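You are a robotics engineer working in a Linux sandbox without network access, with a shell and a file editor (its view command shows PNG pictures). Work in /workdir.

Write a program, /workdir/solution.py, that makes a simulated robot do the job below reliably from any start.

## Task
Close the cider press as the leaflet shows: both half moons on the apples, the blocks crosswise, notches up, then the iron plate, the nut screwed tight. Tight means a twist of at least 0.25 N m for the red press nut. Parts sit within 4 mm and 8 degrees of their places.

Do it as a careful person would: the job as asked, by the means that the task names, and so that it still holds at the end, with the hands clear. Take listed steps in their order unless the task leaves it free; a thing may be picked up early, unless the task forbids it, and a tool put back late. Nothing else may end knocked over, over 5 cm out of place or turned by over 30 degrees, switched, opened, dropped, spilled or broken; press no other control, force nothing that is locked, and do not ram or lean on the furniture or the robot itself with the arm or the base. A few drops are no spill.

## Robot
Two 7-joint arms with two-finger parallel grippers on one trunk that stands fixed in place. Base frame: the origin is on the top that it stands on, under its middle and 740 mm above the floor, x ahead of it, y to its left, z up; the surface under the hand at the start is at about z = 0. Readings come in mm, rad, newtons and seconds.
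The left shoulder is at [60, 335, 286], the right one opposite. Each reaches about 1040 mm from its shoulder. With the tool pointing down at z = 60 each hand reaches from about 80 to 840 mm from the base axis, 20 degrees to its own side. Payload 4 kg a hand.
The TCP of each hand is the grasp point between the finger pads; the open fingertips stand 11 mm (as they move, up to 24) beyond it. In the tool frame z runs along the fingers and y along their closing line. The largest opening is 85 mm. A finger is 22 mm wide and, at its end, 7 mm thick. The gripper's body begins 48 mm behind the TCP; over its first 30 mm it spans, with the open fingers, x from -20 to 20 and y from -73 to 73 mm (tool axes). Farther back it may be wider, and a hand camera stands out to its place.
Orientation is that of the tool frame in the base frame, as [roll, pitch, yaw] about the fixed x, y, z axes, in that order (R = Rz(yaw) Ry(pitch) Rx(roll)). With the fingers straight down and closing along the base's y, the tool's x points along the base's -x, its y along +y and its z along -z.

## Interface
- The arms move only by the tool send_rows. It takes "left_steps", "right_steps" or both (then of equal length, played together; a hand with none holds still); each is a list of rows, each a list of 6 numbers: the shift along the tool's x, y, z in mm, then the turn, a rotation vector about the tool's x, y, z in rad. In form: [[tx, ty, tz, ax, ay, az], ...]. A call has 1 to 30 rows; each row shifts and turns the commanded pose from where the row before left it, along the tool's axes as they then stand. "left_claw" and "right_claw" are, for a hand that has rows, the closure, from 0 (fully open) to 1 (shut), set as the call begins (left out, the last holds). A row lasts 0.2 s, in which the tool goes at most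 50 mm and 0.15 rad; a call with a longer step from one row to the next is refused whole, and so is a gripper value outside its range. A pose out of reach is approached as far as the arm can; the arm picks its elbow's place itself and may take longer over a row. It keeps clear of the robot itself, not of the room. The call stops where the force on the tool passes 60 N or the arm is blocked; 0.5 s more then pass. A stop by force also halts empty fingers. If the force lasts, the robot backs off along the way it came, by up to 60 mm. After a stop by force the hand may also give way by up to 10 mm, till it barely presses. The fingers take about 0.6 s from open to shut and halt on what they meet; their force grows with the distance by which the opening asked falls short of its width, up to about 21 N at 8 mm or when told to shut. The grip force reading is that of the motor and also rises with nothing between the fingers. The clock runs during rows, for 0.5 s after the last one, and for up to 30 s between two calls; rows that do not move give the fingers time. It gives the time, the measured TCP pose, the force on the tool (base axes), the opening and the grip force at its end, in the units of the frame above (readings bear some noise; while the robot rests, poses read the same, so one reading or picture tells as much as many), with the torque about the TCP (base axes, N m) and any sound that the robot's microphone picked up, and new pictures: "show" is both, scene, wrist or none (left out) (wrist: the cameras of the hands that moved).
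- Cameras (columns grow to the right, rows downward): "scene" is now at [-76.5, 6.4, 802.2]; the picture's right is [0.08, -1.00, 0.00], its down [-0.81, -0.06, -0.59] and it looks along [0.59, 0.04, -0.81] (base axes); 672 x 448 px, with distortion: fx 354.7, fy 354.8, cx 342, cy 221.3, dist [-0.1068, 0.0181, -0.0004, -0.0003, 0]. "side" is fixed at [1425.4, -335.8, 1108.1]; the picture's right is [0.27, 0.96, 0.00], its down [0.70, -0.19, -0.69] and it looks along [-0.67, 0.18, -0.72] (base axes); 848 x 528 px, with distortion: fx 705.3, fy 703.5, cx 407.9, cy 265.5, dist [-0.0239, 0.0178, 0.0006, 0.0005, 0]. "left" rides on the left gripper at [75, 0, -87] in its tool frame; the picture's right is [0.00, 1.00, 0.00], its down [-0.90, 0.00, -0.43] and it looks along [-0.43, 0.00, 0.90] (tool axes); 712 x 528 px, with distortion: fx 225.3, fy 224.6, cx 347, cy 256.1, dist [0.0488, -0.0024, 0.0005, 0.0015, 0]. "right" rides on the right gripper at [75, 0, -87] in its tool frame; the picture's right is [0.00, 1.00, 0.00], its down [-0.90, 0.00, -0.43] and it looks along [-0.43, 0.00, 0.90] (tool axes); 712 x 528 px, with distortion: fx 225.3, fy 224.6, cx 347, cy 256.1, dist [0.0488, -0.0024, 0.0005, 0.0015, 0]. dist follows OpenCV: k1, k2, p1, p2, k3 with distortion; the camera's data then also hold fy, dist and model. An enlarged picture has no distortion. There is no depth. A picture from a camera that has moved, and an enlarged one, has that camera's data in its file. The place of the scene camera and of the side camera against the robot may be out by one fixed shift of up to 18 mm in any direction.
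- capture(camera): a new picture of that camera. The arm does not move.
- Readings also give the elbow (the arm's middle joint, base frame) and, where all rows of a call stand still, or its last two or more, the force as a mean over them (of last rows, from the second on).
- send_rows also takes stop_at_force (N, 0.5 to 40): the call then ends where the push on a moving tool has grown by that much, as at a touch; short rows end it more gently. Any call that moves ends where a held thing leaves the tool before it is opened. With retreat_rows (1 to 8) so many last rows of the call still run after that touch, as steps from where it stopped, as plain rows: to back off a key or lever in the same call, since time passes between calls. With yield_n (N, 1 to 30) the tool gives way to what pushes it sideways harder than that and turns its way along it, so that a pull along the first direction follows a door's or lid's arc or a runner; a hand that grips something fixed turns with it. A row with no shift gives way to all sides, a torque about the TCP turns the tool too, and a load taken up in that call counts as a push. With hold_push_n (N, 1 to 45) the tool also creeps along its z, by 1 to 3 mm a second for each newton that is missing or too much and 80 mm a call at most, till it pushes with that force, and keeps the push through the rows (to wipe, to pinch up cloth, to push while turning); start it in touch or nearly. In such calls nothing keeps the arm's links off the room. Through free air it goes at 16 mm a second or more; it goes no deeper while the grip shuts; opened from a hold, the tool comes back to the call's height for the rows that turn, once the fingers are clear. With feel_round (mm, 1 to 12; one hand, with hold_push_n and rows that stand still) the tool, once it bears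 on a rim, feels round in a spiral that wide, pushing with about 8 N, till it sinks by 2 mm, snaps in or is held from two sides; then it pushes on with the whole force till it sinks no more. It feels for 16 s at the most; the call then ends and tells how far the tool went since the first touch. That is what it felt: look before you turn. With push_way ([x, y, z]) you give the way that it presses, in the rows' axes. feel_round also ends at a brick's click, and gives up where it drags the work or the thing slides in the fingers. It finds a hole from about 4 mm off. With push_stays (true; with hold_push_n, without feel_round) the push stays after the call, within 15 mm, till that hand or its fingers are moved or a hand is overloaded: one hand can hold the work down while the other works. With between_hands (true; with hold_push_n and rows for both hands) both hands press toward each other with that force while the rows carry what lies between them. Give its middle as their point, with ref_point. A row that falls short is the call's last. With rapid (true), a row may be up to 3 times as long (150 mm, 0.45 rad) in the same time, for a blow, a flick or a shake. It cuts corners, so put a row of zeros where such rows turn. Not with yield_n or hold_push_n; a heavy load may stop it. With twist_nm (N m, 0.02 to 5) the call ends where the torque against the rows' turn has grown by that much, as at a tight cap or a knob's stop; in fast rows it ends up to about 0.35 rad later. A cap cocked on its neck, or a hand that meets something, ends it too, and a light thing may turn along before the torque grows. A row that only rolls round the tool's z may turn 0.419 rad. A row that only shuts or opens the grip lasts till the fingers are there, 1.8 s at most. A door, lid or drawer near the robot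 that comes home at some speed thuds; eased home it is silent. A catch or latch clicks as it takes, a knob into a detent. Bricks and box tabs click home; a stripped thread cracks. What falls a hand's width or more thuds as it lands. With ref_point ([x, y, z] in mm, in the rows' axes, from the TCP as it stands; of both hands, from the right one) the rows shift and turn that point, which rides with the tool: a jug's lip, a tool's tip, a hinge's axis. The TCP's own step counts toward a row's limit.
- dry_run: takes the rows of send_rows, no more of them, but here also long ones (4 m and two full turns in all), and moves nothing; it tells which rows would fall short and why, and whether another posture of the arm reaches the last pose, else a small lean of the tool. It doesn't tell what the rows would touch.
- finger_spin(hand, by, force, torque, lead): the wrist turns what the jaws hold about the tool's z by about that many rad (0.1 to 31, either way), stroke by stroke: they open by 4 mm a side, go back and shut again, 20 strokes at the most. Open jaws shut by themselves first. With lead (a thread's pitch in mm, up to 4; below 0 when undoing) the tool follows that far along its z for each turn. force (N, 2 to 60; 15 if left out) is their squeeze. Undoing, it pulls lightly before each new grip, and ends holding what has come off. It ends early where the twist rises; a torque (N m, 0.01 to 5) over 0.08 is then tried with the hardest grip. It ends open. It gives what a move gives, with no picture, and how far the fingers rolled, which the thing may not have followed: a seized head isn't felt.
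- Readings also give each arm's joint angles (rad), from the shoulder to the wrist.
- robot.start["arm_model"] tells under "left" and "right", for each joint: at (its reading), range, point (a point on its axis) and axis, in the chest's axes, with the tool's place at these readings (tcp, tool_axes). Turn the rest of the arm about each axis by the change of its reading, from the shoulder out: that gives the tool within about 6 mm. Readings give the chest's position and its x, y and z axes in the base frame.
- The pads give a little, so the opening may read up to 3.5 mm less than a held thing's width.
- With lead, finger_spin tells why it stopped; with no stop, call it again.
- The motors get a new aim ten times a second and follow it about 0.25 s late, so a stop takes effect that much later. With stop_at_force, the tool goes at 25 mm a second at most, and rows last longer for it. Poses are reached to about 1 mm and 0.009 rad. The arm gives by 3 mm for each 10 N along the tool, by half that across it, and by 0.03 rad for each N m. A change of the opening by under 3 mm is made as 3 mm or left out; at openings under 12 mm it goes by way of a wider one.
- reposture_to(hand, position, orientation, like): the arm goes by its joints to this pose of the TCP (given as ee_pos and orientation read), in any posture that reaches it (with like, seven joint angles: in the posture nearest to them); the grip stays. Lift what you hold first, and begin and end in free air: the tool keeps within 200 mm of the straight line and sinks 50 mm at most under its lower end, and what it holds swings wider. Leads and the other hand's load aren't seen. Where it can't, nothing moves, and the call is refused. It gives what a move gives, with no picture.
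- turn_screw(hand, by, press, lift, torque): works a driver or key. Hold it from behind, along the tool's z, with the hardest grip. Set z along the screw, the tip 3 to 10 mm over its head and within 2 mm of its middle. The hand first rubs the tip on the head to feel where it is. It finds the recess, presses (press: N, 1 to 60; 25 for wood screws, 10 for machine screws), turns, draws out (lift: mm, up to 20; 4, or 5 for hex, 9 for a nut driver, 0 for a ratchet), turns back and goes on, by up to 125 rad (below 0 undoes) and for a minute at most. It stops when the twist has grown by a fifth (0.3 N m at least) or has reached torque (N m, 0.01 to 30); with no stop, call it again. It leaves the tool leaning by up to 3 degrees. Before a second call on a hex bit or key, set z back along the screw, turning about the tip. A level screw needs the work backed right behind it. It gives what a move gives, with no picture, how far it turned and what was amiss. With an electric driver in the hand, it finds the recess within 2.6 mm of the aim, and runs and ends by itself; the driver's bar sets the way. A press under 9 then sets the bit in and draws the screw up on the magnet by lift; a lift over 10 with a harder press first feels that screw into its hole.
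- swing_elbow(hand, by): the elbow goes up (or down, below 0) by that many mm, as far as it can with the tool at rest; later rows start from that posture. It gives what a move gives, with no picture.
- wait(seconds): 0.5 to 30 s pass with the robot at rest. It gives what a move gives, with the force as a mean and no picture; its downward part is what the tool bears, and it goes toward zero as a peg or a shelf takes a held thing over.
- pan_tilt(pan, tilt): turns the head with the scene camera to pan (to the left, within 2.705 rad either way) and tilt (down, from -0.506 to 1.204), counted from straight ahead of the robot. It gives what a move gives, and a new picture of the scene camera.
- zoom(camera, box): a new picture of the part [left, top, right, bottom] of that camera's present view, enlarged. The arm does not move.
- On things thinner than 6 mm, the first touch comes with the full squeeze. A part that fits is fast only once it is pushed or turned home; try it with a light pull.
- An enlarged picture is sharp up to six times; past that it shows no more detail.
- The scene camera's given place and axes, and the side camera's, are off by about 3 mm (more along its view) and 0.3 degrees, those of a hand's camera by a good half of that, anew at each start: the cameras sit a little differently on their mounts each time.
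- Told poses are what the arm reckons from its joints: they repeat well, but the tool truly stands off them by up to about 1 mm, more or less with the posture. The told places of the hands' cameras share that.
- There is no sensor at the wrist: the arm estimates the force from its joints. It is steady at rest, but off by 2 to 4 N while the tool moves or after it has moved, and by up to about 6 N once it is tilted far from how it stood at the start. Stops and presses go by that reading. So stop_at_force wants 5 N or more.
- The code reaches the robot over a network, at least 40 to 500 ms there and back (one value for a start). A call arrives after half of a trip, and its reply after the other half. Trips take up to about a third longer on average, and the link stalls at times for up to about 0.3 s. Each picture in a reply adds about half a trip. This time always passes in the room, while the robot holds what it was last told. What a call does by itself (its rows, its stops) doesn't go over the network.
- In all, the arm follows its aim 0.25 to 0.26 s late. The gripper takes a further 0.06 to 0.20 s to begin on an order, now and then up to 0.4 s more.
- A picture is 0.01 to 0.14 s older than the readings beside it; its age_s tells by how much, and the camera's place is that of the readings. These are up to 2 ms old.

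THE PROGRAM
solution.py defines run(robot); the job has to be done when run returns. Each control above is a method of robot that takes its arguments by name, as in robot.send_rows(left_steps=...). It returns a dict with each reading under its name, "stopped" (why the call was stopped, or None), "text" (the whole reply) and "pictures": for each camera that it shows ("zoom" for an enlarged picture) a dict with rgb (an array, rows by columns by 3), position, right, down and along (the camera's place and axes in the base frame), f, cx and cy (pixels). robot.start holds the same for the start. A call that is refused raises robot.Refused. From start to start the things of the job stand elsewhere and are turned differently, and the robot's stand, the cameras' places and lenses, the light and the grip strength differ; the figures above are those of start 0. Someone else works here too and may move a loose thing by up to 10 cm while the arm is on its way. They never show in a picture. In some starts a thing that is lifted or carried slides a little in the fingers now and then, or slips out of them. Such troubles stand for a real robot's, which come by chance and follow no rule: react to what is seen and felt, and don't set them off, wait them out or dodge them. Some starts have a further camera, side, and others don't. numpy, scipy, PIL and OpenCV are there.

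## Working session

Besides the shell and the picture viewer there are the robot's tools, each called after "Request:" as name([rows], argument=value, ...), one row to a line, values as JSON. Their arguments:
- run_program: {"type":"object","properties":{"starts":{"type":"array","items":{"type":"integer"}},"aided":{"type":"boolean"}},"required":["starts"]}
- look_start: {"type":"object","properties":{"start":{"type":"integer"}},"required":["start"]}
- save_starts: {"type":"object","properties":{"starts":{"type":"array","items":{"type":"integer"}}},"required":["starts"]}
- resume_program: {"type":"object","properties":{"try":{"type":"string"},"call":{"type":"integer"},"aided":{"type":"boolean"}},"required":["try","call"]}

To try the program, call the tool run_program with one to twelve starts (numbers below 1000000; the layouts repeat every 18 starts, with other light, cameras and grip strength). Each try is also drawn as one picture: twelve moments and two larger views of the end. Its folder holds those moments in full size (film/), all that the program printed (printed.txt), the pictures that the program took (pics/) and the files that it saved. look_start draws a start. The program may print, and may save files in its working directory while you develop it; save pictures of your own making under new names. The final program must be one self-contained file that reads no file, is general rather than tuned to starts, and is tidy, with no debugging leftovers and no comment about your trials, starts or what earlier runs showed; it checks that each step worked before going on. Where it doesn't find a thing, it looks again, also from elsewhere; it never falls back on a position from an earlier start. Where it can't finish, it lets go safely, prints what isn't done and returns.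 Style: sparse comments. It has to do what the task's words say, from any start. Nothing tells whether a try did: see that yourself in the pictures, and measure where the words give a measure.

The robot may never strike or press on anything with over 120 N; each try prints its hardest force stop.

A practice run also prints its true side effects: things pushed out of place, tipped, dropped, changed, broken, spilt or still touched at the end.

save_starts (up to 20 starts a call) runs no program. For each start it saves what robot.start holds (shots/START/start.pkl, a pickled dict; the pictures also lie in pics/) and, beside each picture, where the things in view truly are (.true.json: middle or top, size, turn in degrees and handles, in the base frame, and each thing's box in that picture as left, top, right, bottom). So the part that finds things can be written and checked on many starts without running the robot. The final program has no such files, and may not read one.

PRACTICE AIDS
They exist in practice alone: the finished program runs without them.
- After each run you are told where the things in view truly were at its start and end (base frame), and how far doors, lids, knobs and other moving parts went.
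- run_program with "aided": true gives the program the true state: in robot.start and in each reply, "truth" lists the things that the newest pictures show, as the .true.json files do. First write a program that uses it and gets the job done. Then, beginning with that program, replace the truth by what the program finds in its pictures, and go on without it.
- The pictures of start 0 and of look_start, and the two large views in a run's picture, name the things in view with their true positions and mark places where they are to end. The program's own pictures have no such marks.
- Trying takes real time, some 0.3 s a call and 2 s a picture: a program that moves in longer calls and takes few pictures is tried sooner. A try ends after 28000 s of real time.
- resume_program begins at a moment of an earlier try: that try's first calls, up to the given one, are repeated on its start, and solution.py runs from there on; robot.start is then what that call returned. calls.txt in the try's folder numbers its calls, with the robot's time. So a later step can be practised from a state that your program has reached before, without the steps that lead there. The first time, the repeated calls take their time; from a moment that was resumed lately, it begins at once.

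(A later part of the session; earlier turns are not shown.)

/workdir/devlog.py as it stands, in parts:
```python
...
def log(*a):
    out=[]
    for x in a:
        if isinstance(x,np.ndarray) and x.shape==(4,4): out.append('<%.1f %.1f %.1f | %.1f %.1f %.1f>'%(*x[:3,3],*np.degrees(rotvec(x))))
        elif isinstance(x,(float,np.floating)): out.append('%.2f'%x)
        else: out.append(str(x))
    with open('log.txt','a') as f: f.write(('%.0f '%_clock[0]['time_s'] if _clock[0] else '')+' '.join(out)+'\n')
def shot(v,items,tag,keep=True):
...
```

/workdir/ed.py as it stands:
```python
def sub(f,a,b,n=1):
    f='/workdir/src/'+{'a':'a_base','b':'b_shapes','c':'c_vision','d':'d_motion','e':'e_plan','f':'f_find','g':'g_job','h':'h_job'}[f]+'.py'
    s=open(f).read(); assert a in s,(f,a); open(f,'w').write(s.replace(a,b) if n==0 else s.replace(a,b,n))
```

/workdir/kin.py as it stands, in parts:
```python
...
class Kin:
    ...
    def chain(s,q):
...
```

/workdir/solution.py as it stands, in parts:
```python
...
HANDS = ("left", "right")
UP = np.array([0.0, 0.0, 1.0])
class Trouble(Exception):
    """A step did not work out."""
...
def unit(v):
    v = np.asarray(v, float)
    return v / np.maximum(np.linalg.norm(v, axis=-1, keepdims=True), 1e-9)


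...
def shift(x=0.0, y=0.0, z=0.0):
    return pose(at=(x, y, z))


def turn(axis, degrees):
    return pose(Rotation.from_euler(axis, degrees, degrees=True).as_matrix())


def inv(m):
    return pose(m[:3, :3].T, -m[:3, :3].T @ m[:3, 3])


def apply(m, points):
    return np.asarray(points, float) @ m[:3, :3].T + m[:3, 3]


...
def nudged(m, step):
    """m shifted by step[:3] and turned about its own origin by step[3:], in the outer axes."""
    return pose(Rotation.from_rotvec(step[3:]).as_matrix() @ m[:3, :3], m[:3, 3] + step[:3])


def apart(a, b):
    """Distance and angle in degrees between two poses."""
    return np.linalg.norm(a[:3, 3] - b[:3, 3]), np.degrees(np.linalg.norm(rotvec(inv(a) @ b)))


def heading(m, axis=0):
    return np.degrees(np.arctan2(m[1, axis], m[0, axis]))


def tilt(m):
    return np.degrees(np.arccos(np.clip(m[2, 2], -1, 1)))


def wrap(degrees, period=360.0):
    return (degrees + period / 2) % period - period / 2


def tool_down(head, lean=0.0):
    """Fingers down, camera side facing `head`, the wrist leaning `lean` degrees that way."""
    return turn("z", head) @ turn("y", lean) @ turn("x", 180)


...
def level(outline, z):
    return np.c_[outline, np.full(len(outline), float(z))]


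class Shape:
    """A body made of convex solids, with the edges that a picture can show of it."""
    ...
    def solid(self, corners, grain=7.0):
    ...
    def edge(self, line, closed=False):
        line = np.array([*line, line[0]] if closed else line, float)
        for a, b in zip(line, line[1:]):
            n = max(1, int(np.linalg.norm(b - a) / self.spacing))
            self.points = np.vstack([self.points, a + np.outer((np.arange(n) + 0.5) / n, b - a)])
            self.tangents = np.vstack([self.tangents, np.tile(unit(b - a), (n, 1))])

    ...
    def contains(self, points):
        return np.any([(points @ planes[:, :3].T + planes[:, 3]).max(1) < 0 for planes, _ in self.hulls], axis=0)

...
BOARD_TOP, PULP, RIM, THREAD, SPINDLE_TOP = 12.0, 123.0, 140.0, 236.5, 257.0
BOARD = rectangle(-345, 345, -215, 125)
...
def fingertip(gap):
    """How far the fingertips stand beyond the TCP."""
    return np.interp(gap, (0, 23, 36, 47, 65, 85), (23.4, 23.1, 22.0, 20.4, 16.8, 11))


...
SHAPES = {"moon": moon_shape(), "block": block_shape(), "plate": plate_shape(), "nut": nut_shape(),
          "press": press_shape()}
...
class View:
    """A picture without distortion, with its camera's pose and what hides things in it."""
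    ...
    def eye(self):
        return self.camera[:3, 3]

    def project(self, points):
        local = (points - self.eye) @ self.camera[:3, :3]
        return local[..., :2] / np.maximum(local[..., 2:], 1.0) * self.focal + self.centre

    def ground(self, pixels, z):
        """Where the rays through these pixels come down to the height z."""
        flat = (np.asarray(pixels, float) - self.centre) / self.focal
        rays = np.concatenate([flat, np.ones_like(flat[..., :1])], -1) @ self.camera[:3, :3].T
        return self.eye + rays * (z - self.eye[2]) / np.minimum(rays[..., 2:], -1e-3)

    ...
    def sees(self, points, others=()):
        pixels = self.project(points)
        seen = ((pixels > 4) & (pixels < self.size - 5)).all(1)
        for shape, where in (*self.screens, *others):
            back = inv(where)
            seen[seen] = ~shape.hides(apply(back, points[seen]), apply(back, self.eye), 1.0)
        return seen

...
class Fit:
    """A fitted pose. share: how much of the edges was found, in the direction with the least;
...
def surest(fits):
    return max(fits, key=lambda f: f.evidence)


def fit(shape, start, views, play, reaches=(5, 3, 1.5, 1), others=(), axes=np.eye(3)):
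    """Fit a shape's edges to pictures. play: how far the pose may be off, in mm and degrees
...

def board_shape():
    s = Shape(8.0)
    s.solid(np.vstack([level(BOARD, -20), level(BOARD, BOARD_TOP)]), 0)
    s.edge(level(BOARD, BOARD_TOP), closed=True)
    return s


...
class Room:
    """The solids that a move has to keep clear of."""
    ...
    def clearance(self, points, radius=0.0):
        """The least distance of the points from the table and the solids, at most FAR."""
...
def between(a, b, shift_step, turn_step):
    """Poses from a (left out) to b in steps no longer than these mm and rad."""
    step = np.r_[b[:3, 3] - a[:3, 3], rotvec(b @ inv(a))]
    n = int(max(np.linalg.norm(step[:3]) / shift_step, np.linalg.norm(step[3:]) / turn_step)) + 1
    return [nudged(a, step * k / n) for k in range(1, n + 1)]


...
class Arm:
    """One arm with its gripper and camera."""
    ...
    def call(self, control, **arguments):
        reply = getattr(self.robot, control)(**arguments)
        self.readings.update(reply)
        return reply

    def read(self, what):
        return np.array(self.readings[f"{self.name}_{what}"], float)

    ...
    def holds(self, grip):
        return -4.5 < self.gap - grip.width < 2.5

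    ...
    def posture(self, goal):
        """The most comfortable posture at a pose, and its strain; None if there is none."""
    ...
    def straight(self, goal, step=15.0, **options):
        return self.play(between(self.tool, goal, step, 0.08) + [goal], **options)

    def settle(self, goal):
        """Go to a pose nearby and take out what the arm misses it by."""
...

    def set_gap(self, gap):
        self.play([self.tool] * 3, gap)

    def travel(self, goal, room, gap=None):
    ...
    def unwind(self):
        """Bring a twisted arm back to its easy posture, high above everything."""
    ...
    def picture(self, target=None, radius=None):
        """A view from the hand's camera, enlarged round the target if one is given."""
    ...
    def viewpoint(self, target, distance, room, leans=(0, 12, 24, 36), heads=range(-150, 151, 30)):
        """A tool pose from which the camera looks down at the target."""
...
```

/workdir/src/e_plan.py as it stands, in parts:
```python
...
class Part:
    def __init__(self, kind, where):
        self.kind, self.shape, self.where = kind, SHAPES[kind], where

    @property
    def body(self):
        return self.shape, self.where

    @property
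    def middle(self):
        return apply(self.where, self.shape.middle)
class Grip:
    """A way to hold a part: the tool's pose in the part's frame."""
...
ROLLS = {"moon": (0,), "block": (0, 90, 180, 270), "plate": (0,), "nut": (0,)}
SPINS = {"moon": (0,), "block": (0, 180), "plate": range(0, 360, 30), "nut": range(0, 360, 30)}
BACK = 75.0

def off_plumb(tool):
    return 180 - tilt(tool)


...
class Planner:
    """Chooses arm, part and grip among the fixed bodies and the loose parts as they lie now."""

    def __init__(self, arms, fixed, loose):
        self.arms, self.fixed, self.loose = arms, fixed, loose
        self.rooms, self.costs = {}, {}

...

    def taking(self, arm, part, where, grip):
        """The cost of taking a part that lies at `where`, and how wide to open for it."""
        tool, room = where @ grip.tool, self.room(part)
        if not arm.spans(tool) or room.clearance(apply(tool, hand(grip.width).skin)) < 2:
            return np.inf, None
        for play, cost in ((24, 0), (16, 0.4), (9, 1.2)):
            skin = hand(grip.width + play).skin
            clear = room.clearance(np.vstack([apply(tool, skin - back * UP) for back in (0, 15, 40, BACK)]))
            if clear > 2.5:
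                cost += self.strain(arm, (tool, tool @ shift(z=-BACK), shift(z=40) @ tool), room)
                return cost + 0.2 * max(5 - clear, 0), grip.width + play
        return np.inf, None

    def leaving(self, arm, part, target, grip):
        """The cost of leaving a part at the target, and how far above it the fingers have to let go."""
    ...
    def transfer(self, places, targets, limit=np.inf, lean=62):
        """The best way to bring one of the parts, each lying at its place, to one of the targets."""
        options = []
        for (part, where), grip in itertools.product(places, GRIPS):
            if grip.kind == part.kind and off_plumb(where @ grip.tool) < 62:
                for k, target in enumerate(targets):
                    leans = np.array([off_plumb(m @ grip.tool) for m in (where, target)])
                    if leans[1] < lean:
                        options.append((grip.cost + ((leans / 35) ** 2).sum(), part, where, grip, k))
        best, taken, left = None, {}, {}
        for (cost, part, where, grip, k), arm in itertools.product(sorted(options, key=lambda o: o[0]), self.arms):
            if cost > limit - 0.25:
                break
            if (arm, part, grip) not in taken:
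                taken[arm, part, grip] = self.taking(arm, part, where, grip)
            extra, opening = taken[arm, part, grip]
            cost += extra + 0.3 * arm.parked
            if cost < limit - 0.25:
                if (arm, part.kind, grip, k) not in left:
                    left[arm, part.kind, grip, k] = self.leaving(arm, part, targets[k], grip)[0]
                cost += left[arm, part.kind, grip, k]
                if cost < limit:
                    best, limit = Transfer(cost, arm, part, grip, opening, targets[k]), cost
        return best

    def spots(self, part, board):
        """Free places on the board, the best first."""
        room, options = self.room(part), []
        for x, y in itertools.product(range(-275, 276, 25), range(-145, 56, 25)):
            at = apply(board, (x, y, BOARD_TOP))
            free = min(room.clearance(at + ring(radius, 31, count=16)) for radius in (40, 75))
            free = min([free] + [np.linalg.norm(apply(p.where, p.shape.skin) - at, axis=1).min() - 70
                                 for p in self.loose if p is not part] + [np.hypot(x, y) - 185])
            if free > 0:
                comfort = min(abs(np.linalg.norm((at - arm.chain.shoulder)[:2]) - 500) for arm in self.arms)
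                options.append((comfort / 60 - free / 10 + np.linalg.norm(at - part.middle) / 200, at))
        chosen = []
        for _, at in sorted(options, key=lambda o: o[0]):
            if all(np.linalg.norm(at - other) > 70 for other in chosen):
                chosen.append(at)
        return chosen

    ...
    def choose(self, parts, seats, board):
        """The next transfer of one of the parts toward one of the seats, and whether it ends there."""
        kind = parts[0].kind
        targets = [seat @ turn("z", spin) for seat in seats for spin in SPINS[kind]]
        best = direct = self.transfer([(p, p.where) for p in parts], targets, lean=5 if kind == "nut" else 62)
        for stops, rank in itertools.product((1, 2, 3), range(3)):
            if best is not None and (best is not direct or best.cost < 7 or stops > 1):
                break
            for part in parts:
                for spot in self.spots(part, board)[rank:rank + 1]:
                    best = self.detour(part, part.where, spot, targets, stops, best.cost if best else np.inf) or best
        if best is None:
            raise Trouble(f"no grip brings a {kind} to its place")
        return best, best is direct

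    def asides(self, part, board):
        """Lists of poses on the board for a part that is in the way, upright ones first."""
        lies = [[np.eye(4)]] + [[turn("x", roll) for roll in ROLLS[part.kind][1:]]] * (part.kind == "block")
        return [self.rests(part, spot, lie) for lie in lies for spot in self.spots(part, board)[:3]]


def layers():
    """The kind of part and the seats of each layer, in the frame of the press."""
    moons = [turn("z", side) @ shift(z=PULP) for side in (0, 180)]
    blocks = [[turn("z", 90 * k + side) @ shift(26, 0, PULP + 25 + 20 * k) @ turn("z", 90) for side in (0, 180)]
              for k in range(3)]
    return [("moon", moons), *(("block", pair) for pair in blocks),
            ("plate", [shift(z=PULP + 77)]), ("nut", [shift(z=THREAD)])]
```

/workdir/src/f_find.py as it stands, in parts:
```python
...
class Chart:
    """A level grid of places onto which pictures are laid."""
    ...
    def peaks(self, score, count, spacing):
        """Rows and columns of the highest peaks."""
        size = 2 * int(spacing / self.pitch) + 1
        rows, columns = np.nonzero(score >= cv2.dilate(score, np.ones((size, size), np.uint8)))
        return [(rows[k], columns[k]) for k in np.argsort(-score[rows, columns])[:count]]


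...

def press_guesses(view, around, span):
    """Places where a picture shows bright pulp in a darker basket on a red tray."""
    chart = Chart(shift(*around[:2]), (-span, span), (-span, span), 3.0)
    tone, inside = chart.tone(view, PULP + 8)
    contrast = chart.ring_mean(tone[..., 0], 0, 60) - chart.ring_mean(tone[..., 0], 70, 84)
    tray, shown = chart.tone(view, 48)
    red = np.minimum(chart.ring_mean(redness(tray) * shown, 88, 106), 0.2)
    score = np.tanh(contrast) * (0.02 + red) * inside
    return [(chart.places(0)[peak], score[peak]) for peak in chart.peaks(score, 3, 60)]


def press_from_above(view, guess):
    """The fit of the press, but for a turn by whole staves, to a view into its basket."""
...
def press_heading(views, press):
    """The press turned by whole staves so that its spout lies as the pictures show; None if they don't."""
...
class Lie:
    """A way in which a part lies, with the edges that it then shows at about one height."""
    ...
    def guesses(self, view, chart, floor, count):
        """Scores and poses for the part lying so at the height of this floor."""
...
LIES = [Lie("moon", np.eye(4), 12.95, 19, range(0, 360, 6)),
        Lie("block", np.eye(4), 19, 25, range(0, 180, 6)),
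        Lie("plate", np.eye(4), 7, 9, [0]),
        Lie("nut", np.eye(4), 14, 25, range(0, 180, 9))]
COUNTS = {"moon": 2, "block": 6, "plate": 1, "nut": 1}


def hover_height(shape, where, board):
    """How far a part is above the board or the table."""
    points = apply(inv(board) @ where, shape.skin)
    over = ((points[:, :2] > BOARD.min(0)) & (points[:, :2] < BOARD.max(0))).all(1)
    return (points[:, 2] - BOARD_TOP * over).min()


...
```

```bash
cd /workdir && python3 - <<'EOF'
s=open('src/f_find.py').read()
i=s.index('def hover_height')
s=s[:i]+'''def swung(shape, where, step):
    """The pose shifted and turned about the shape's middle."""
    return nudged(where @ shift(*shape.middle), step) @ shift(*-shape.middle)


def hover_height(shape, where, board):
    """How far a part is above the board or the table."""
    points = apply(inv(board) @ where, shape.skin)
    over = ((points[:, :2] > BOARD.min(0)) & (points[:, :2] < BOARD.max(0))).all(1)
    return (points[:, 2] - BOARD_TOP * over).min()


def resting_starts(shape, guess, view, board):
    """The guess, as it is and tipped over the board's edge, each let down along its line of sight."""
    starts, middle = [], apply(guess, shape.middle)
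    axes = np.vstack([guess[:3, :2].T, board[:3, :2].T])
    for step in np.radians(17) * np.vstack([np.zeros(3), axes, -axes]):
        start = swung(shape, guess, np.r_[0, 0, 0, step])
        fall = hover_height(shape, start, board)
        starts.append((fall, shift(*view.ground(view.project(middle), middle[2] - fall) - middle) @ start))
    return [start for fall, start in starts if fall > starts[0][0] - 2.3]


def hops(kind, where, eye):
    """Poses that could be mistaken for this one."""
    shape = SHAPES[kind]
    sight = unit(apply(where, shape.middle) - eye)
    axes = np.vstack([where[:3, :3].T, -where[:3, :3].T])
    steps = [np.r_[0, 0, 0, np.radians(13) * axis] for axis in axes]
    steps += [np.r_[way * sight, 0, 0, 0] for way in (-16, -7, 7, 16)]
    steps += [np.r_[way * axes[0], 0, 0, 0] for way in (-26, -11, 11, 26) if kind == "block"]
    steps += [np.r_[0, 0, 0, np.radians(roll) * axes[0]] for roll in (ROLLS[kind][1:] or (180,))]
    return [swung(shape, where, step) for step in steps]


def recognise(kind, starts, views, others, rounds=0):
    """The best fit from these starts, whichever side is up, then from so many rounds of poses like it."""
    def best_of(poses, *schedules):
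        return surest(fit(SHAPES[kind], where, views, (5, 5, 4, 8, 8, 6), reaches, others)
                      for where in poses for reaches in schedules)

    best = best_of(starts, (7, 4, 2.5, 1.5), (3, 2, 1.5))
    if best.share < 0.15 and not rounds:
        return best
    best = best_of([best.where @ turn("x", roll) for roll in ROLLS[kind]], (4, 2.5, 1.5, 1))
    for _ in range(rounds):
        other = best_of(hops(kind, best.where, views[0].eye), (5, 3, 2, 1.5, 1))
        if other.evidence < best.evidence + 2:
            break
        best = other
    return best


def overlap(a, b):
    """The share of the smaller part's inside that lies in the other."""
    if np.linalg.norm(a.middle - b.middle) > 140:
        return 0.0
    return max(y.shape.contains(apply(inv(y.where) @ x.where, 0.8 * x.shape.skin + 0.2 * x.shape.middle)).mean()
               for x, y in ((a, b), (b, a)))


def rated(kind, seen, view, others):
    """A fit as a part, with its share marked down where little of it shows."""
    part = Part(kind, seen.where)
    shown = view.sees(part.skin[::5], others).mean()
    return seen.share * min(0.6 + 0.4 * shown, 1.25 * shown), part


def parts_on_board(view, chart, others, kinds):
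    """The parts that a picture shows on the board or the table, each with its rating."""
    room, found = Room(others), []
    for lie in (lie for lie in LIES if lie.kind in kinds):
        shape = SHAPES[lie.kind]
        for score, guess in lie.guesses(view, chart, 9, 2 * COUNTS[lie.kind]):
            if score > 0.22 and room.clearance(apply(guess, [shape.middle])) > 0:
                starts = resting_starts(shape, guess, view, chart.frame)
                seen = recognise(lie.kind, starts, [view], others)
                if 0.25 < seen.share < 0.45:
                    seen = recognise(lie.kind, [seen.where], [view], others, 2)
                if seen.share > 0.25 and abs(hover_height(shape, seen.where, chart.frame)) < 8:
                    found.append(rated(lie.kind, seen, view, others))
    return found


def parts_anyhow(view, chart, floors, others, kind):
    """The parts of a kind that a picture shows lying on or leaning against other things."""
    shape, room, trials = SHAPES[kind], Room(others), []
    for lie, floor in itertools.product((lie for lie in LIES + ODD_LIES if lie.kind == kind), floors):
        for _, guess in lie.guesses(view, chart, floor, 14):
            if room.clearance(apply(guess, [shape.middle])) > 0:
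                tips = [swung(shape, guess, np.r_[0, 0, 0, step]) for step in
                        np.radians(22) * np.vstack([np.zeros(3), guess[:3, :2].T, -guess[:3, :2].T])]
                trials.append(surest(fit(shape, tip, [view], (6, 6, 8, 10, 10, 6), (7, 4, 2.5), others) for tip in tips))
    found = []
    for trial in sorted(trials, key=lambda t: -t.evidence)[:6]:
        seen = recognise(kind, [trial.where], [view], others, 5)
        if -5 < room.clearance(apply(seen.where, shape.skin)) < 8:
            found.append(rated(kind, seen, view, others))
    return found


def best_parts(found, wanted, least):
    """The best of the parts found that don't lie in each other, as many of each kind as are wanted."""
    parts = []
    for rating, part in sorted(found, key=lambda f: -f[0]):
        if (rating > least and sum(p.kind == part.kind for p in parts) < wanted[part.kind]
                and all(overlap(part, p) < 0.1 for p in parts)):
            parts.append(part)
    return parts


'''
s=s.replace('''COUNTS = {"moon"''','''ODD_LIES = [Lie("moon", turn("x", 180), 30, 32, range(0, 360, 6)),
            Lie("block", turn("x", 180), 19, 25, range(0, 180, 6)),
            Lie("plate", turn("x", 180), 25, 27, [0])]
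COUNTS = {"moon"''')
open('src/f_find.py','w').write(s)
from ed import sub
sub('e','''        self.kind, self.shape, self.where = kind, SHAPES[kind], where

''','''        self.kind, self.shape, self.where = kind, SHAPES[kind], where
        self.seat = None

    @property
    def skin(self):
        return apply(self.where, self.shape.skin)

''')
sub('e','''    def __init__(self, arms, fixed, loose):
        self.arms, self.fixed, self.loose = arms, fixed, loose''','''    def __init__(self, arms, fixed, loose, failures):
        self.arms, self.fixed, self.loose, self.failures = arms, fixed, loose, failures''')
sub('e','''            cost += extra + 0.3 * arm.parked
''','''            cost += extra + 0.3 * arm.parked + self.doubt(arm, where @ grip.tool)
''')
sub('e','''    def taking(self''','''    def doubt(self, arm, tool):
        """The added cost of a grip that is like one that has failed."""
        return sum(2.0 for other, failed in self.failures if other is arm and max(apart(tool, failed)) < 25)

    def covered(self, part):
        """Whether another loose part lies on this one."""
        room = Room([p.body for p in self.loose if p is not part])
        inner = 0.9 * part.skin + 0.1 * part.middle
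        return min(room.clearance(inner + rise * UP) for rise in (10, 20, 30)) < -1

    def taking(self''')
sub('e','np.linalg.norm(apply(p.where, p.shape.skin) - at, axis=1)','np.linalg.norm(p.skin - at, axis=1)')
sub('d','''def board_shape():
    s = Shape(8.0)
    s.solid(np.vstack([level(BOARD, -20), level(BOARD, BOARD_TOP)]), 0)
    s.edge(level(BOARD, BOARD_TOP), closed=True)
''','''def board_shape():
    s = Shape()
    s.solid(np.vstack([level(BOARD, -20), level(BOARD, BOARD_TOP)]), 0)
''')
EOF
cat > src/g_job.py <<'EOF'
# ---------------------------------------------------------------- keeping track

class Changed(Trouble):
    """A part lies otherwise than was thought, and is now known better."""


class Bench:
    """What is known about the things on the table, and the looking that keeps it true."""

    def __init__(self, robot):
        readings = dict(robot.start)
        self.arms = [Arm(name, robot, readings) for name in HANDS]
        self.arms[0].other, self.arms[1].other = self.arms[::-1]
        self.press = self.board = self.held = self.lost_at = None
        self.loose, self.stack, self.mirages, self.failures = [], [], [], []

    def planner(self):
        if self.board is None:
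            return Planner(self.arms, [(SHAPES["unknown"], np.eye(4))], [], [])
        fixed = [(SHAPES["press"], self.press), (SHAPES["board"], self.board), (SHAPES["leaflet"], self.board)]
        return Planner(self.arms, fixed + [p.body for p in self.stack], self.loose, self.failures)

    def room(self):
        return self.planner().room(self.held)

    def bodies(self, without=None):
        return [(SHAPES["press"], self.press)] + [p.body for p in self.stack + self.loose if p is not without]

    def on_press(self, part):
        return np.hypot(*(part.middle - self.press[:3, 3])[:2]) < 110 and part.middle[2] > 100

    def park(self, arm):
        if not arm.parked:
            arm.travel(shift(400, arm.side * 560, 420) @ tool_down(0), self.room())
            arm.unwind()
            arm.parked = True

    def use(self, arm):
        self.park(arm.other)
        arm.parked = False

    def go_over(self, target, distance, arms=None, **choices):
        """Bring a hand's camera over the target. Returns that arm, or None if neither gets there."""
        for arm in arms or self.nearest_arms(target):
            goal = arm.viewpoint(target, distance, self.room(), **choices)
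            if goal is not None:
                self.use(arm)
                arm.travel(goal, self.room(), 60)
                return arm
        return None

    def nearest_arms(self, target):
        return sorted(self.arms, key=lambda arm: np.linalg.norm(arm.chain.shoulder - target) + 100 * arm.parked)

    # -- the press

    def press_sightings(self):
        """Places where the press may stand: where it was, seen from the head, seen from the hands."""
        if self.press is not None:
            yield self.press[:3, 3]
        for pan in (0.1, 0.6, -0.5):
            yield from press_guesses(View(self.arms[0].call("pan_tilt", pan=pan, tilt=0.9)["pictures"]["scene"]))
        for y in (250, -200, 0):
            arm = self.go_over(np.array([500.0, y, RIM]), 400)
            if arm is not None:
                yield from press_guesses(arm.picture())

    def find_press(self):
        for place in self.press_sightings():
            top = place * (1, 1, 0) + RIM * UP
            arm = self.go_over(top, 290)
            if arm is not None:
                view = arm.picture(top, 190)
                seen = press_from_above(view, place)
                log('press', place, seen.share, seen.where); shot(view, [(SHAPES['press'], seen.where)], 'press')
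                where = press_heading([view], seen.where) if seen.share > 0.35 else None
                if where is not None:
                    self.move_press(shift(*where[:2, 3]) @ turn("z", heading(where)))
                    return
        raise Trouble("the press was not found")

    def move_press(self, where):
        if self.board is None:
            self.board = where
        for part in self.stack + [p for p in self.loose if self.on_press(p) and p is not self.held]:
            part.where = where @ inv(self.press) @ part.where
        self.press = where

    def fit_press(self, view, play):
        return fit(SHAPES["press"], self.press, [view], (play, play, play, 0.1, 0.1, 1),
                   (1.5 * play, play, 1.5, 1), self.bodies()[1:])

    def anchor(self, view):
        """Take the press to stand where this picture shows it."""
        seen = self.fit_press(view, 2.5)
        log('  press', seen.share, inv(self.press) @ seen.where)
        if seen.share < 0.3:
            shot(view, [(SHAPES['press'], seen.where)], 'nopress')
            raise Trouble("the press is not where it was")
        self.move_press(shift(*seen.where[:3, 3]) @ turn("z", heading(seen.where)))

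    def calibrate(self, arm):
        """Find how the hand's camera sits on its mount from views of the press with the hand turned."""
        rows, sides = [np.c_[np.zeros((3, 2)), 0.1 * np.eye(3)]], [np.zeros(3)]
        top = apply(self.press, RIM * UP)
        for heads in ((0, 20, -20), (110, 130, 90), (-110, -130, -90)):
            if self.go_over(top, 240, [arm], heads=heads):
                seen = self.fit_press(arm.picture(top, 100), 5)
                log('  calib', seen.share, inv(self.press) @ seen.where)
                if seen.share > 0.4:
                    rows.append(np.c_[np.eye(3)[:, :2], -arm.tool[:3, :3]])
                    sides.append(seen.where[:3, 3])
        if len(rows) > 1:
            solution = np.linalg.lstsq(np.vstack(rows), np.concatenate(sides), rcond=None)[0]
            log('  offset', arm.name, solution, np.abs(np.vstack(rows) @ solution - np.concatenate(sides)).max())
            arm.camera_offset = arm.camera_offset + solution[2:]
            self.move_press(shift(*solution[:2]) @ turn("z", heading(self.press)))
        arm.calibrated = True

    def look_from_above(self, target, distance):
        """Like go_over, with a camera that is calibrated."""
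        for arm in self.nearest_arms(target):
            if not arm.calibrated:
                self.calibrate(arm)
            if self.go_over(target, distance, [arm]):
                return arm
        return None

    # -- the stack

    def misfit(self, part, seat):
        """Whether a part lies too far from a seat, which is given in the frame of the press."""
        off = inv(self.press @ seat) @ part.where
        way = apply(off, part.shape.middle) - part.shape.middle
        spin = {"moon": wrap(heading(off)), "block": wrap(heading(off), 180)}.get(part.kind, 0)
        low, high = (-13, 4) if part.kind == "nut" else (-3, 2.2)
        return np.hypot(*way[:2]) > 3 or not low < way[2] < high or tilt(off) > 3.5 or abs(spin) > 5

    def open_seats(self):
        """The kind of part that comes next and its free seats; None if all are taken."""
        for kind, seats in LAYERS:
            free = [seat for seat in seats if all(p.seat is not seat for p in self.stack)]
            if free:
                return kind, free
        return None

    def admit(self):
        """Loose parts that lie on the next free seats join the stack."""
        for part in sorted(self.loose, key=lambda p: p.middle[2]):
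            kind, seats = self.open_seats() or (None, [])
            for seat in seats:
                if part.kind == kind and not self.misfit(part, seat):
                    part.seat = seat
                    self.loose.remove(part)
                    self.stack.append(part)

    def check_stack(self, view):
        """Parts that have left their seats count as loose again, and so do those above them."""
        for part in self.stack[::-1]:
            others = self.bodies(part)
            if view.sees(part.skin, others).mean() < 0.6:
                continue
            spins = range(-90, 90, 15) if part.kind == "nut" else (0,)
            seen = surest(fit(part.shape, part.where @ turn("z", spin), [view], (2, 2, 1, 1, 1, 4), (4, 2.5, 1.5, 1), others)
                          for spin in spins)
            log('  stack', part.kind, seen.share, inv(part.where) @ seen.where)
            if seen.share < 0.3 or self.misfit(Part(part.kind, seen.where), part.seat):
                shot(view, [(part.shape, seen.where)], 'unseated')
                gone = [p for p in self.stack if p is part or p.seat[2, 3] > part.seat[2, 3]]
                self.stack = [p for p in self.stack if p not in gone]
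                self.loose += gone
                return False
        return True

    # -- the loose parts

    def wanted(self):
        return {kind: n - sum(p.kind == kind for p in self.stack) for kind, n in COUNTS.items()}

    def missing(self):
        return [kind for kind, n in self.wanted().items() if sum(p.kind == kind for p in self.loose) < n]

    def sights(self, target, distance, radius, offsets):
        """Enlarged pictures from above the target, each with a chart of what it shows."""
        arm = self.look_from_above(target, distance)
        for offset in offsets if arm is not None else ():
            x, y, z = apply(inv(self.board), target) + (*offset, 0)
            chart = Chart(self.board, (x - radius, x + radius), (y - radius, y + radius), 2.0)
            yield arm.picture(apply(self.board, (x, y, z)), radius + 5), chart

    def board_sights(self, places):
        targets = [apply(self.board, (x, y, 20)) for x, y in places]
        for target in sorted(targets, key=lambda at: self.nearest_arms(at)[0].parked):
            yield from self.sights(target, 470, 180, itertools.product((-115, 115), repeat=2))

    def survey(self):
        """Find all parts that are not on their seats, from more places as long as one is missing."""
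        found, sights, top = [], [], apply(self.press, RIM * UP)

        def choose(least):
            real = [(rating, part) for rating, part in found
                    if rating > 0.55 or all(overlap(part, mirage) < 0.5 for mirage in self.mirages)]
            self.loose = best_parts(real, self.wanted(), least)

        def look(view, chart):
            others = self.bodies()[:1 + len(self.stack)]
            for part in known:
                if view.sees(part.skin, others).mean() > 0.6:
                    found.append(rated(part.kind, recognise(part.kind, [part.where], [view], others), view, others))
            new = parts_on_board(view, chart, others, [kind for kind, n in self.wanted().items() if n])
            shot(view, [p.body for _, p in new], 'tile')
            found.extend(new)
            sights.append((view, chart, (9, 34)))

        def look_closer():
            choose(SURE)
            while sights and self.missing():
                view, chart, floors = sights.pop()
                for kind in self.missing():
                    new = parts_anyhow(view, chart, floors, self.bodies() + [(SHAPES["board"], self.board)], kind)
                    log('  closer', kind, floors, [(round(float(r), 2), p.middle.round()) for r, p in new]); shot(view, [p.body for _, p in sorted(new, key=lambda f: -f[0])[:2]], 'closer')
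                    found.extend(new)
                choose(SURE)

        into_press = []
        if self.stack or self.lost_at is not None:
            into_press = list(self.sights(top + 30 * UP, 260, 130, [(0, 0)]))
            while into_press and not self.check_stack(into_press[0][0]):
                pass
        known = list(self.loose)
        for sight in itertools.chain(into_press, self.board_sights([(230, -70), (-230, -70)])):
            look(*sight)
        heights = sorted({PULP, RIM, *(20 * round(p.skin[:, 2].max() / 20) for p in self.stack[-3:])})
        sights.extend((view, chart, heights) for view, chart in into_press)
        choose(SURE)
        if self.missing() and self.lost_at is not None and np.hypot(*(self.lost_at - top)[:2]) > 60:
            for sight in self.sights(self.lost_at * (1, 1, 0) + 20 * UP, 330, 170, [(0, 0)]):
                look(*sight)
        look_closer()
        for places in ([(0, -200)], [(-330, -170)], [(330, -170)], [(-330, 60)], [(330, 60)], [(0, 130)]):
            if self.missing():
                for sight in self.board_sights(places):
                    look(*sight)
                look_closer()
        choose(SURE - 0.1)
        self.admit()
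        self.lost_at = None
        log('survey', len(self.stack), [(p.kind[0], round(float(s), 2), round(tilt(p.where))) for s, p in sorted(found, key=lambda f: -f[0]) if p in self.loose], 'rest', [(p.kind[0], round(float(s), 2)) for s, p in found if s > .3 and all(overlap(p, q) < 0.1 for q in self.loose)])

    def locate(self, arm, part):
        """Measure a part from close by."""
        view, others = arm.picture(part.middle, 85), self.bodies(part)
        seen = recognise(part.kind, [part.where], [view], others, 4)
        log('  locate', seen.share, inv(part.where) @ seen.where, 'gap %.1f' % hover_height(part.shape, seen.where, self.board)); shot(view, [(part.shape, seen.where)], 'locate')
        if seen.share < 0.38:
            self.mirages.append(Part(part.kind, part.where))
            raise Trouble(f"the {part.kind} is not where it was")
        distance, angle = apart(part.where @ shift(*part.shape.middle), seen.where @ shift(*part.shape.middle))
        part.where = seen.where
        if distance > 8 or angle > 8:
            raise Changed


EOF
cat > src/h_job.py <<'EOF'
# ---------------------------------------------------------------- the job

class Job(Bench):
    """The handling of the parts."""

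    TWIST = 0.5

    def __init__(self, robot):
        super().__init__(robot)
        self.tight = False

    def inspect_hold(self, arm, view):
        """Take the grip to be as the picture shows it."""
        part, tool, grip = self.held, arm.tool, arm.grip
        pads = tool @ shift(z=fingertip(grip.width) - 6)
        seen = Fit(part.where)
        for swings, slides in (((0,), (0,)), (range(-16, 17, 8), (-6, 0, 6)), (range(-72, 73, 12), (-8, 0, 8))):
            if seen.share < 0.48 and arm.holds(grip):
                starts = (pads @ shift(x, 0, z) @ turn("y", swing) @ inv(pads) @ tool @ inv(grip.tool)
                          for swing in swings for x in slides for z in slides)
                seen = surest([seen, *(fit(part.shape, start, [view], (4, 1.5, 4, 2, 6, 2), (3.5, 2.5, 1.5, 1),
                                           self.bodies(part), tool[:3, :3]) for start in starts)])
        log('  hold', seen.share, inv(tool) @ seen.where @ grip.tool, 'gap', arm.gap); shot(view, [(part.shape, seen.where)], 'hold')
        if seen.share < 0.35:
            raise Trouble(f"the {part.kind} does not sit in the fingers as expected")
        part.where = seen.where
        arm.grip = Grip(part.kind, inv(seen.where) @ tool, grip.width)

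    def look_at_hold(self, arm):
        self.inspect_hold(arm, arm.picture(apply(arm.tool @ inv(arm.grip.tool), self.held.shape.middle), 80))

    def take(self, plan):
        arm, part, grip = plan.arm, plan.part, plan.grip
        self.use(arm)
        arm.travel(part.where @ grip.tool @ shift(z=-BACK), self.room(), plan.opening)
        for back in (BACK, NEAR):
            self.locate(arm, part)
            cost, opening = self.planner().taking(arm, part, part.where, grip)
            if not np.isfinite(cost):
                raise Changed
            tool = part.where @ grip.tool
            if arm.straight(tool @ shift(z=-back), gap=opening) or arm.settle(tool @ shift(z=-NEAR)):
                raise Trouble("the hand met something on its way")
        stopped = arm.straight(tool, 5, stop_at_force=10)
        log('  at', stopped, inv(tool) @ arm.tool, arm.read('contact_force'))
        if not stopped:
            arm.set_gap(0)
        log('  shut', arm.gap, arm.read('grip_force'), arm.read('contact_force'))
        if stopped or not arm.holds(grip):
            arm.set_gap(opening)
            arm.straight(arm.tool @ shift(z=-BACK))
            raise Trouble(f"the fingers did not get the {part.kind}")
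        arm.grip, self.held = grip, part
        self.lift(arm)
        self.look_at_hold(arm)

    def lift(self, arm):
        """Raise the held part, off the spindle if it is on it."""
        part = self.held
        where = arm.tool @ inv(arm.grip.tool)
        threaded = part.kind in ("plate", "nut") and np.hypot(*(where - self.press)[:2, 3]) < 12
        rise = SPINDLE_TOP + 14 - where[2, 3] if threaded else 40
        if arm.straight(shift(z=max(rise, 0)) @ arm.tool, 10, **({"stop_at_force": 20} if threaded else {})):
            raise Trouble(f"the {part.kind} did not come up")

    def lower(self, arm, target, high):
        """From the pose `high` of the held part, ease it down onto the target and let go."""
        part = self.held
        cost, drop = self.planner().leaving(arm, part, target, arm.grip)
        if not np.isfinite(cost):
            raise Trouble(f"the {part.kind} has slid too far in the fingers")
        goal = shift(z=drop) @ target @ arm.grip.tool
        stopped = arm.settle(high @ arm.grip.tool) or arm.straight(goal, 4, stop_at_force=8)
        log('  down', drop, stopped, inv(goal) @ arm.tool, arm.read('contact_force'))
        if not arm.holds(arm.grip):
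            raise Trouble(f"the {part.kind} slipped out")
        if stopped and arm.tool[2, 3] > goal[2, 3] + 3:
            arm.straight(high @ arm.grip.tool)
            raise Trouble(f"the {part.kind} met something on its way down")
        self.let_go(arm)
        part.where = target

    def let_go(self, arm):
        arm.set_gap(arm.grip.width + 8)
        arm.grip = self.held = None
        back = arm.tool @ shift(z=-25)
        clear = shift(z=45) @ back
        arm.play(between(arm.tool, back, 8, 0.1) + between(back, clear, 15, 0.1) + [clear])

    def lay_down(self, arm, target):
        high = shift(z=35) @ target
        arm.travel(high @ arm.grip.tool, self.room())
        with contextlib.suppress(Trouble):
            self.look_at_hold(arm)
        self.lower(arm, target, high)

    def fitted(self, seat):
        """A block's seat in the base frame, moved to where the parts under it leave room."""
        seat = self.press @ seat
        below = self.stack[2 * (len(self.stack) // 2 - 1):][:2]
        marks = [apply(inv(seat) @ p.where, [(x, 30 * (p.kind == "moon"), 0) for x in (-26, 26)]) for p in below]
        a, b = (m[np.abs(m[:, 1]).argmin()] for m in marks)
        slope = (b[1] - a[1]) / (b[0] - a[0])
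        return seat @ shift(y=a[1] - slope * a[0]) @ turn("z", np.degrees(slope))

    def set_on_press(self, arm, seat):
        """Put the held part on a seat, which is given in the frame of the press."""
        part = self.held

        def poses():
            target = self.fitted(seat) if part.kind == "block" else self.press @ seat
            top = shift(z=SPINDLE_TOP + 14 - apply(target, part.shape.skin)[:, 2].min()) @ target
            if part.kind in ("plate", "nut"):
                return target, top, [top]
            high = shift(z=32) @ target
            outward = shift(*10 * unit((apply(target, part.shape.middle) - self.press[:3, 3]) * (1, 1, 0)))
            return target, high, [outward @ top, outward @ high]

        for k in range(len(poses()[2])):
            station = poses()[2][k]
            arm.travel(station @ arm.grip.tool, self.room())
            view = arm.picture([apply(station, part.shape.middle), apply(self.press, RIM * UP)], 85)
            self.inspect_hold(arm, view)
            self.anchor(view)
        self.lower(arm, *poses()[:2])

    def confirm(self, arm, part):
        """Measure the part just put on the press; it joins the stack if it lies on its seat."""
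        view = arm.picture([part.middle, apply(self.press, RIM * UP)], 85)
        self.anchor(view)
        seen = fit(part.shape, part.where, [view], (2, 2, 1.5, 1.5, 1.5, 3), (3, 2, 1.5, 1), self.bodies(part))
        if seen.share < 0.5:
            seen = surest([seen, recognise(part.kind, [part.where], [view], self.bodies(part), 3)])
        log('  PLACED', seen.share, inv(part.where) @ seen.where); shot(view, [(part.shape, seen.where), (SHAPES['press'], self.press)], 'placed')
        if seen.share < 0.35:
            self.lost_at = part.middle
            raise Trouble(f"the {part.kind} does not lie where it was put")
        part.where = seen.where
        self.admit()
        if part not in self.stack:
            raise Trouble(f"the {part.kind} lies beside its seat")

    def next_transfer(self, kind, seats):
        """The transfer that brings the job on, and whether it ends on a seat."""
        planner = self.planner()
        strays = [p for p in self.loose if self.on_press(p)]
        parts = strays or [p for p in self.loose if p.kind == kind]
        if not parts:
            raise Trouble(f"a {kind} is missing")
        free = [p for p in parts if p.kind == kind and not planner.covered(p)]
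        if free and len(strays) < 2:
            plan = planner.choose(free, [self.press @ seat for seat in seats], self.board)
            if plan is not None:
                return plan
        around = [p for p in self.loose if p not in parts and any(np.linalg.norm(p.middle - q.middle) < 120 for q in parts)]
        for part in sorted(strays or around, key=lambda p: -p.middle[2]):
            for rests in planner.asides(part, self.board) if not planner.covered(part) else ():
                plan = planner.transfer([(part, part.where)], rests)
                if plan is not None:
                    return plan, False
        raise Trouble(f"no grip brings a {kind} to its place")

    def move_part(self, kind, seats):
        """Bring one part nearer to its seat."""
        plan, direct = self.next_transfer(kind, seats)
        seat = inv(self.press) @ plan.target
        log(plan.part.kind.upper(), plan.arm.name, direct, 'cost', plan.cost, 'area', plan.grip.area, plan.part.middle, 'tilt %.0f lean %.0f/%.0f' % (tilt(plan.part.where), off_plumb(plan.part.where @ plan.grip.tool), off_plumb(plan.target @ plan.grip.tool)))
        self.failures.append((plan.arm, plan.part.where @ plan.grip.tool))
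        self.take(plan)
        if direct:
            self.set_on_press(plan.arm, seat)
            self.confirm(plan.arm, plan.part)
        else:
            self.lay_down(plan.arm, plan.target)
        self.failures.pop()

    # -- the nut

    @staticmethod
    def wrench(arm, nut):
        """The strain, the tool pose and the angle of the arm's next stroke on the nut."""
        for head in heading(nut.where) - 28 + np.array([0, 180]):
            tool = shift(*nut.where[:3, 3] + (7 + fingertip(36)) * UP) @ tool_down(head)
            start, strain = arm.posture(tool)
            if start is not None:
                stroke = 90 - np.degrees(start[6] * arm.chain.sign[6])
                if 45 < stroke < 250:
                    return strain, tool, min(stroke, 200)
        return np.inf, None, 0

    def measure_nut(self, arm, nut):
        view = arm.picture(nut.middle, 65)
        seen = surest(fit(nut.shape, nut.where @ turn("z", spin), [view], (2, 2, 2, 1, 1, 8), others=self.bodies(nut))
                      for spin in range(-90, 90, 12))
        log('  nut', seen.share, inv(self.press) @ seen.where)
        if seen.share < 0.35:
            shot(view, [(nut.shape, seen.where)], 'nonut')
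            raise Trouble("the nut is not where it was")
        nut.where = shift(*seen.where[:3, 3]) @ turn("z", heading(seen.where))

    def tighten(self):
        """Screw the nut down, stroke by stroke, until it holds the twist asked."""
        plate, nut = self.stack[-2:]
        arm = min(self.arms, key=lambda a: self.wrench(a, nut)[0] + a.parked + self.planner().doubt(a, self.press))
        self.failures.append((arm, self.press))
        self.use(arm)
        idle = []
        for _ in range(24):
            for measured in (False, True):
                _, tool, stroke = self.wrench(arm, nut)
                if tool is None:
                    raise Trouble("the hand can't be set on the nut")
                if not measured or apart(arm.tool, tool)[1] > 10:
                    arm.travel(shift(z=42) @ tool, self.room(), 52)
                if not measured:
                    self.measure_nut(arm, nut)
            if arm.settle(shift(z=24) @ tool) or arm.straight(tool, 5, stop_at_force=10):
                arm.straight(shift(z=42) @ tool)
                raise Trouble("the fingers did not get round the nut")
            arm.rest()
            idle.append((arm.read("contact_force")[2], arm.read("wrist_torque")[2]))
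            arm.set_gap(0)
            before, (push, twist) = heading(arm.tool), np.mean(idle[-4:], axis=0)
            stopped = arm.roll(stroke, hold_push_n=float(np.clip(6 + push, 2, 12)), twist_nm=self.TWIST)
            play = nut.where[2, 3] - plate.skin[:, 2].max()
            log('  stroke', stroke, stopped, 'play', play, idle[-1], arm.read('wrist_torque'), arm.read('contact_force'), arm.gap, arm.joints)
            tight = bool(stopped) and play < 3.5 and self.holds_twist(arm, twist)
            nut.where = nut.where @ turn("z", heading(arm.tool) - before)
            arm.set_gap(52)
            arm.straight(shift(z=42) @ arm.tool, 11)
            if tight:
                self.measure_nut(arm, nut)
                self.tight = nut.where[2, 3] - plate.skin[:, 2].max() < 2.5
                return
        raise Trouble("the nut does not come tight")

    def holds_twist(self, arm, idle):
        """Turn on by small steps until the twist, read at rest, shows the nut to be tight."""
        twists = []
        for _ in range(20):
            arm.roll(1.5)
            arm.rest()
            twists.append(arm.read("wrist_torque")[2] - idle)
            log('  twist', twists[-1], idle)
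            if len(twists) > 1 and np.mean(twists[-2:]) > self.TWIST:
                return True
        return False

    # -- the whole

    def free_hands(self):
        """Put down what is held; note where a part has slipped out."""
        for arm in (arm for arm in self.arms if arm.grip is not None):
            part, planner = self.held, self.planner()
            for rests in planner.asides(part, self.board) if arm.holds(arm.grip) else ():
                costs = [planner.leaving(arm, part, rest, arm.grip)[0] + off_plumb(rest @ arm.grip.tool) / 20
                         + planner.doubt(arm, rest @ arm.grip.tool) for rest in rests]
                if np.isfinite(min(costs)):
                    rest = rests[np.argmin(costs)]
                    self.failures.append((arm, rest @ arm.grip.tool))
                    self.lay_down(arm, rest)
                    self.failures.pop()
                    break
            else:
                if arm.holds(arm.grip):
                    self.set_down_anyhow(arm)
                else:
                    self.lost_at = arm.tool[:3, 3]
                    log('LOST', part.kind, apply(inv(self.press), self.lost_at))
                    self.loose.remove(part)
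                    arm.grip = self.held = None

    def set_down_anyhow(self, arm):
        """Lower the held part as it is until it touches, over the board if the arm gets there."""
        part = self.held
        for spot in self.planner().spots(part, self.board):
            points = apply(arm.tool, arm.skin())
            way = spot - apply(arm.tool @ inv(arm.grip.tool), part.shape.middle)
            way[2] = spot[2] + 40 - points[:, 2].min()
            with contextlib.suppress(Trouble):
                arm.travel(shift(*way) @ arm.tool, self.room())
                break
        arm.straight(shift(z=-apply(arm.tool, arm.skin())[:, 2].min()) @ arm.tool, 5, stop_at_force=8)
        part.where = arm.tool @ inv(arm.grip.tool)
        self.lost_at = part.middle
        self.let_go(arm)

    def look_round(self):
        if self.press is None:
            for arm in self.arms:
                arm.unwind()
            for arm in self.arms:
                self.park(arm)
        self.find_press()
        self.survey()

    def work(self):
        """Go on until the nut is tight or nothing helps any more."""
        known, best, idle_steps = False, 0, 0
        while not self.tight and idle_steps < 14:
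            try:
                self.free_hands()
                if not known:
                    self.look_round()
                    known = True
                seats = self.open_seats()
                if seats is None:
                    self.tighten()
                else:
                    self.move_part(*seats)
            except Changed:
                log('CHANGED')
                self.admit()
            except (Trouble, self.arms[0].robot.Refused) as trouble:
                log('TROUBLE', trouble)
                print(f"Looking again: {trouble}")
                known = False
            idle_steps = 0 if len(self.stack) > best else idle_steps + 1
            best = max(best, len(self.stack))

    def withdraw(self):
        """Let go of what is held and take the hands away."""
        for arm in sorted(self.arms, key=lambda a: a.parked):
            for _ in range(3):
                with contextlib.suppress(Trouble, arm.robot.Refused):
                    if arm.grip is not None:
                        self.set_down_anyhow(arm)
                    self.park(arm)
                    break
                arm.straight(shift(z=40) @ arm.tool, stop_at_force=15)


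def run(robot):
    job = Job(robot)
    log('START', _watch(job))
    try:
        job.work()
    finally:
        job.withdraw()
    log('END', job.tight, len(job.stack))
    if job.tight:
        print("The press is closed and its nut is tight.")
    else:
        left = [f"{count} {kind}" for kind, count in job.wanted().items() if count]
        print("Not done:", *([f"still to be put on: {', '.join(left)};"] if left else []), "the nut is not tight.")
EOF
python3 - <<'EOF'
from ed import sub
sub('e','''BACK = 75.0''','''BACK, NEAR = 75.0, 34.0''')
sub('e','''        if best is None:
            raise Trouble(f"no grip brings a {kind} to its place")
        return best, best is direct''','''        return best and (best, best is direct)''')
s=open('src/e_plan.py').read(); i=s.index('def layers()')
open('src/e_plan.py','w').write(s[:i]+'''def block_seats(layer):
    return [turn("z", 90 * layer + side) @ shift(26, 0, PULP + 25 + 20 * layer) @ turn("z", 90) for side in (0, 180)]


# The seats of the parts from the bottom up, in the frame of the press.
LAYERS = [("moon", [turn("z", side) @ shift(z=PULP) for side in (0, 180)]),
          *(("block", block_seats(layer)) for layer in range(3)),
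          ("plate", [shift(z=PULP + 77)]), ("nut", [shift(z=THREAD)])]


''')
sub('f','''def press_guesses(view, around, span):''','''def press_guesses(view):''')
sub('f','''Chart(shift(*around[:2]), (-span, span), (-span, span), 3.0)''','''Chart(np.eye(4), (-100, 1100), (-600, 600), 3.0)''')
sub('f','''    return [(chart.places(0)[peak], score[peak]) for peak in chart.peaks(score, 3, 60)]''','''    return [chart.places(0)[peak] for peak in chart.peaks(score, 3, 60) if score[peak] > 0.06]''')
sub('f','''"plate": 1, "nut": 1}
''','''"plate": 1, "nut": 1}
SURE = 0.43
''')
sub('d','''    def set_gap(self, gap):''','''    def roll(self, degrees, **options):
        """Turn the tool about its z."""
        rows = int(abs(degrees) / 8) + 1
        steps = [[0, 0, 0, 0, 0, float(np.radians(degrees) / rows)]] * rows + [[0] * 6] * 2
        return self.call("send_rows", **{self.name + "_steps": steps}, **options)["stopped"]

    def set_gap(self, gap):''')
EOF
cat >> devlog.py <<'EOF'
def _watch(job):
    _clock[0]=job.arms[0].readings; return ''
EOF
./mk && python3 -m pyflakes solution.py 2>/dev/null | head; python3 -c "exec(open('solution.py').read())"
```

```text
(no output)
```

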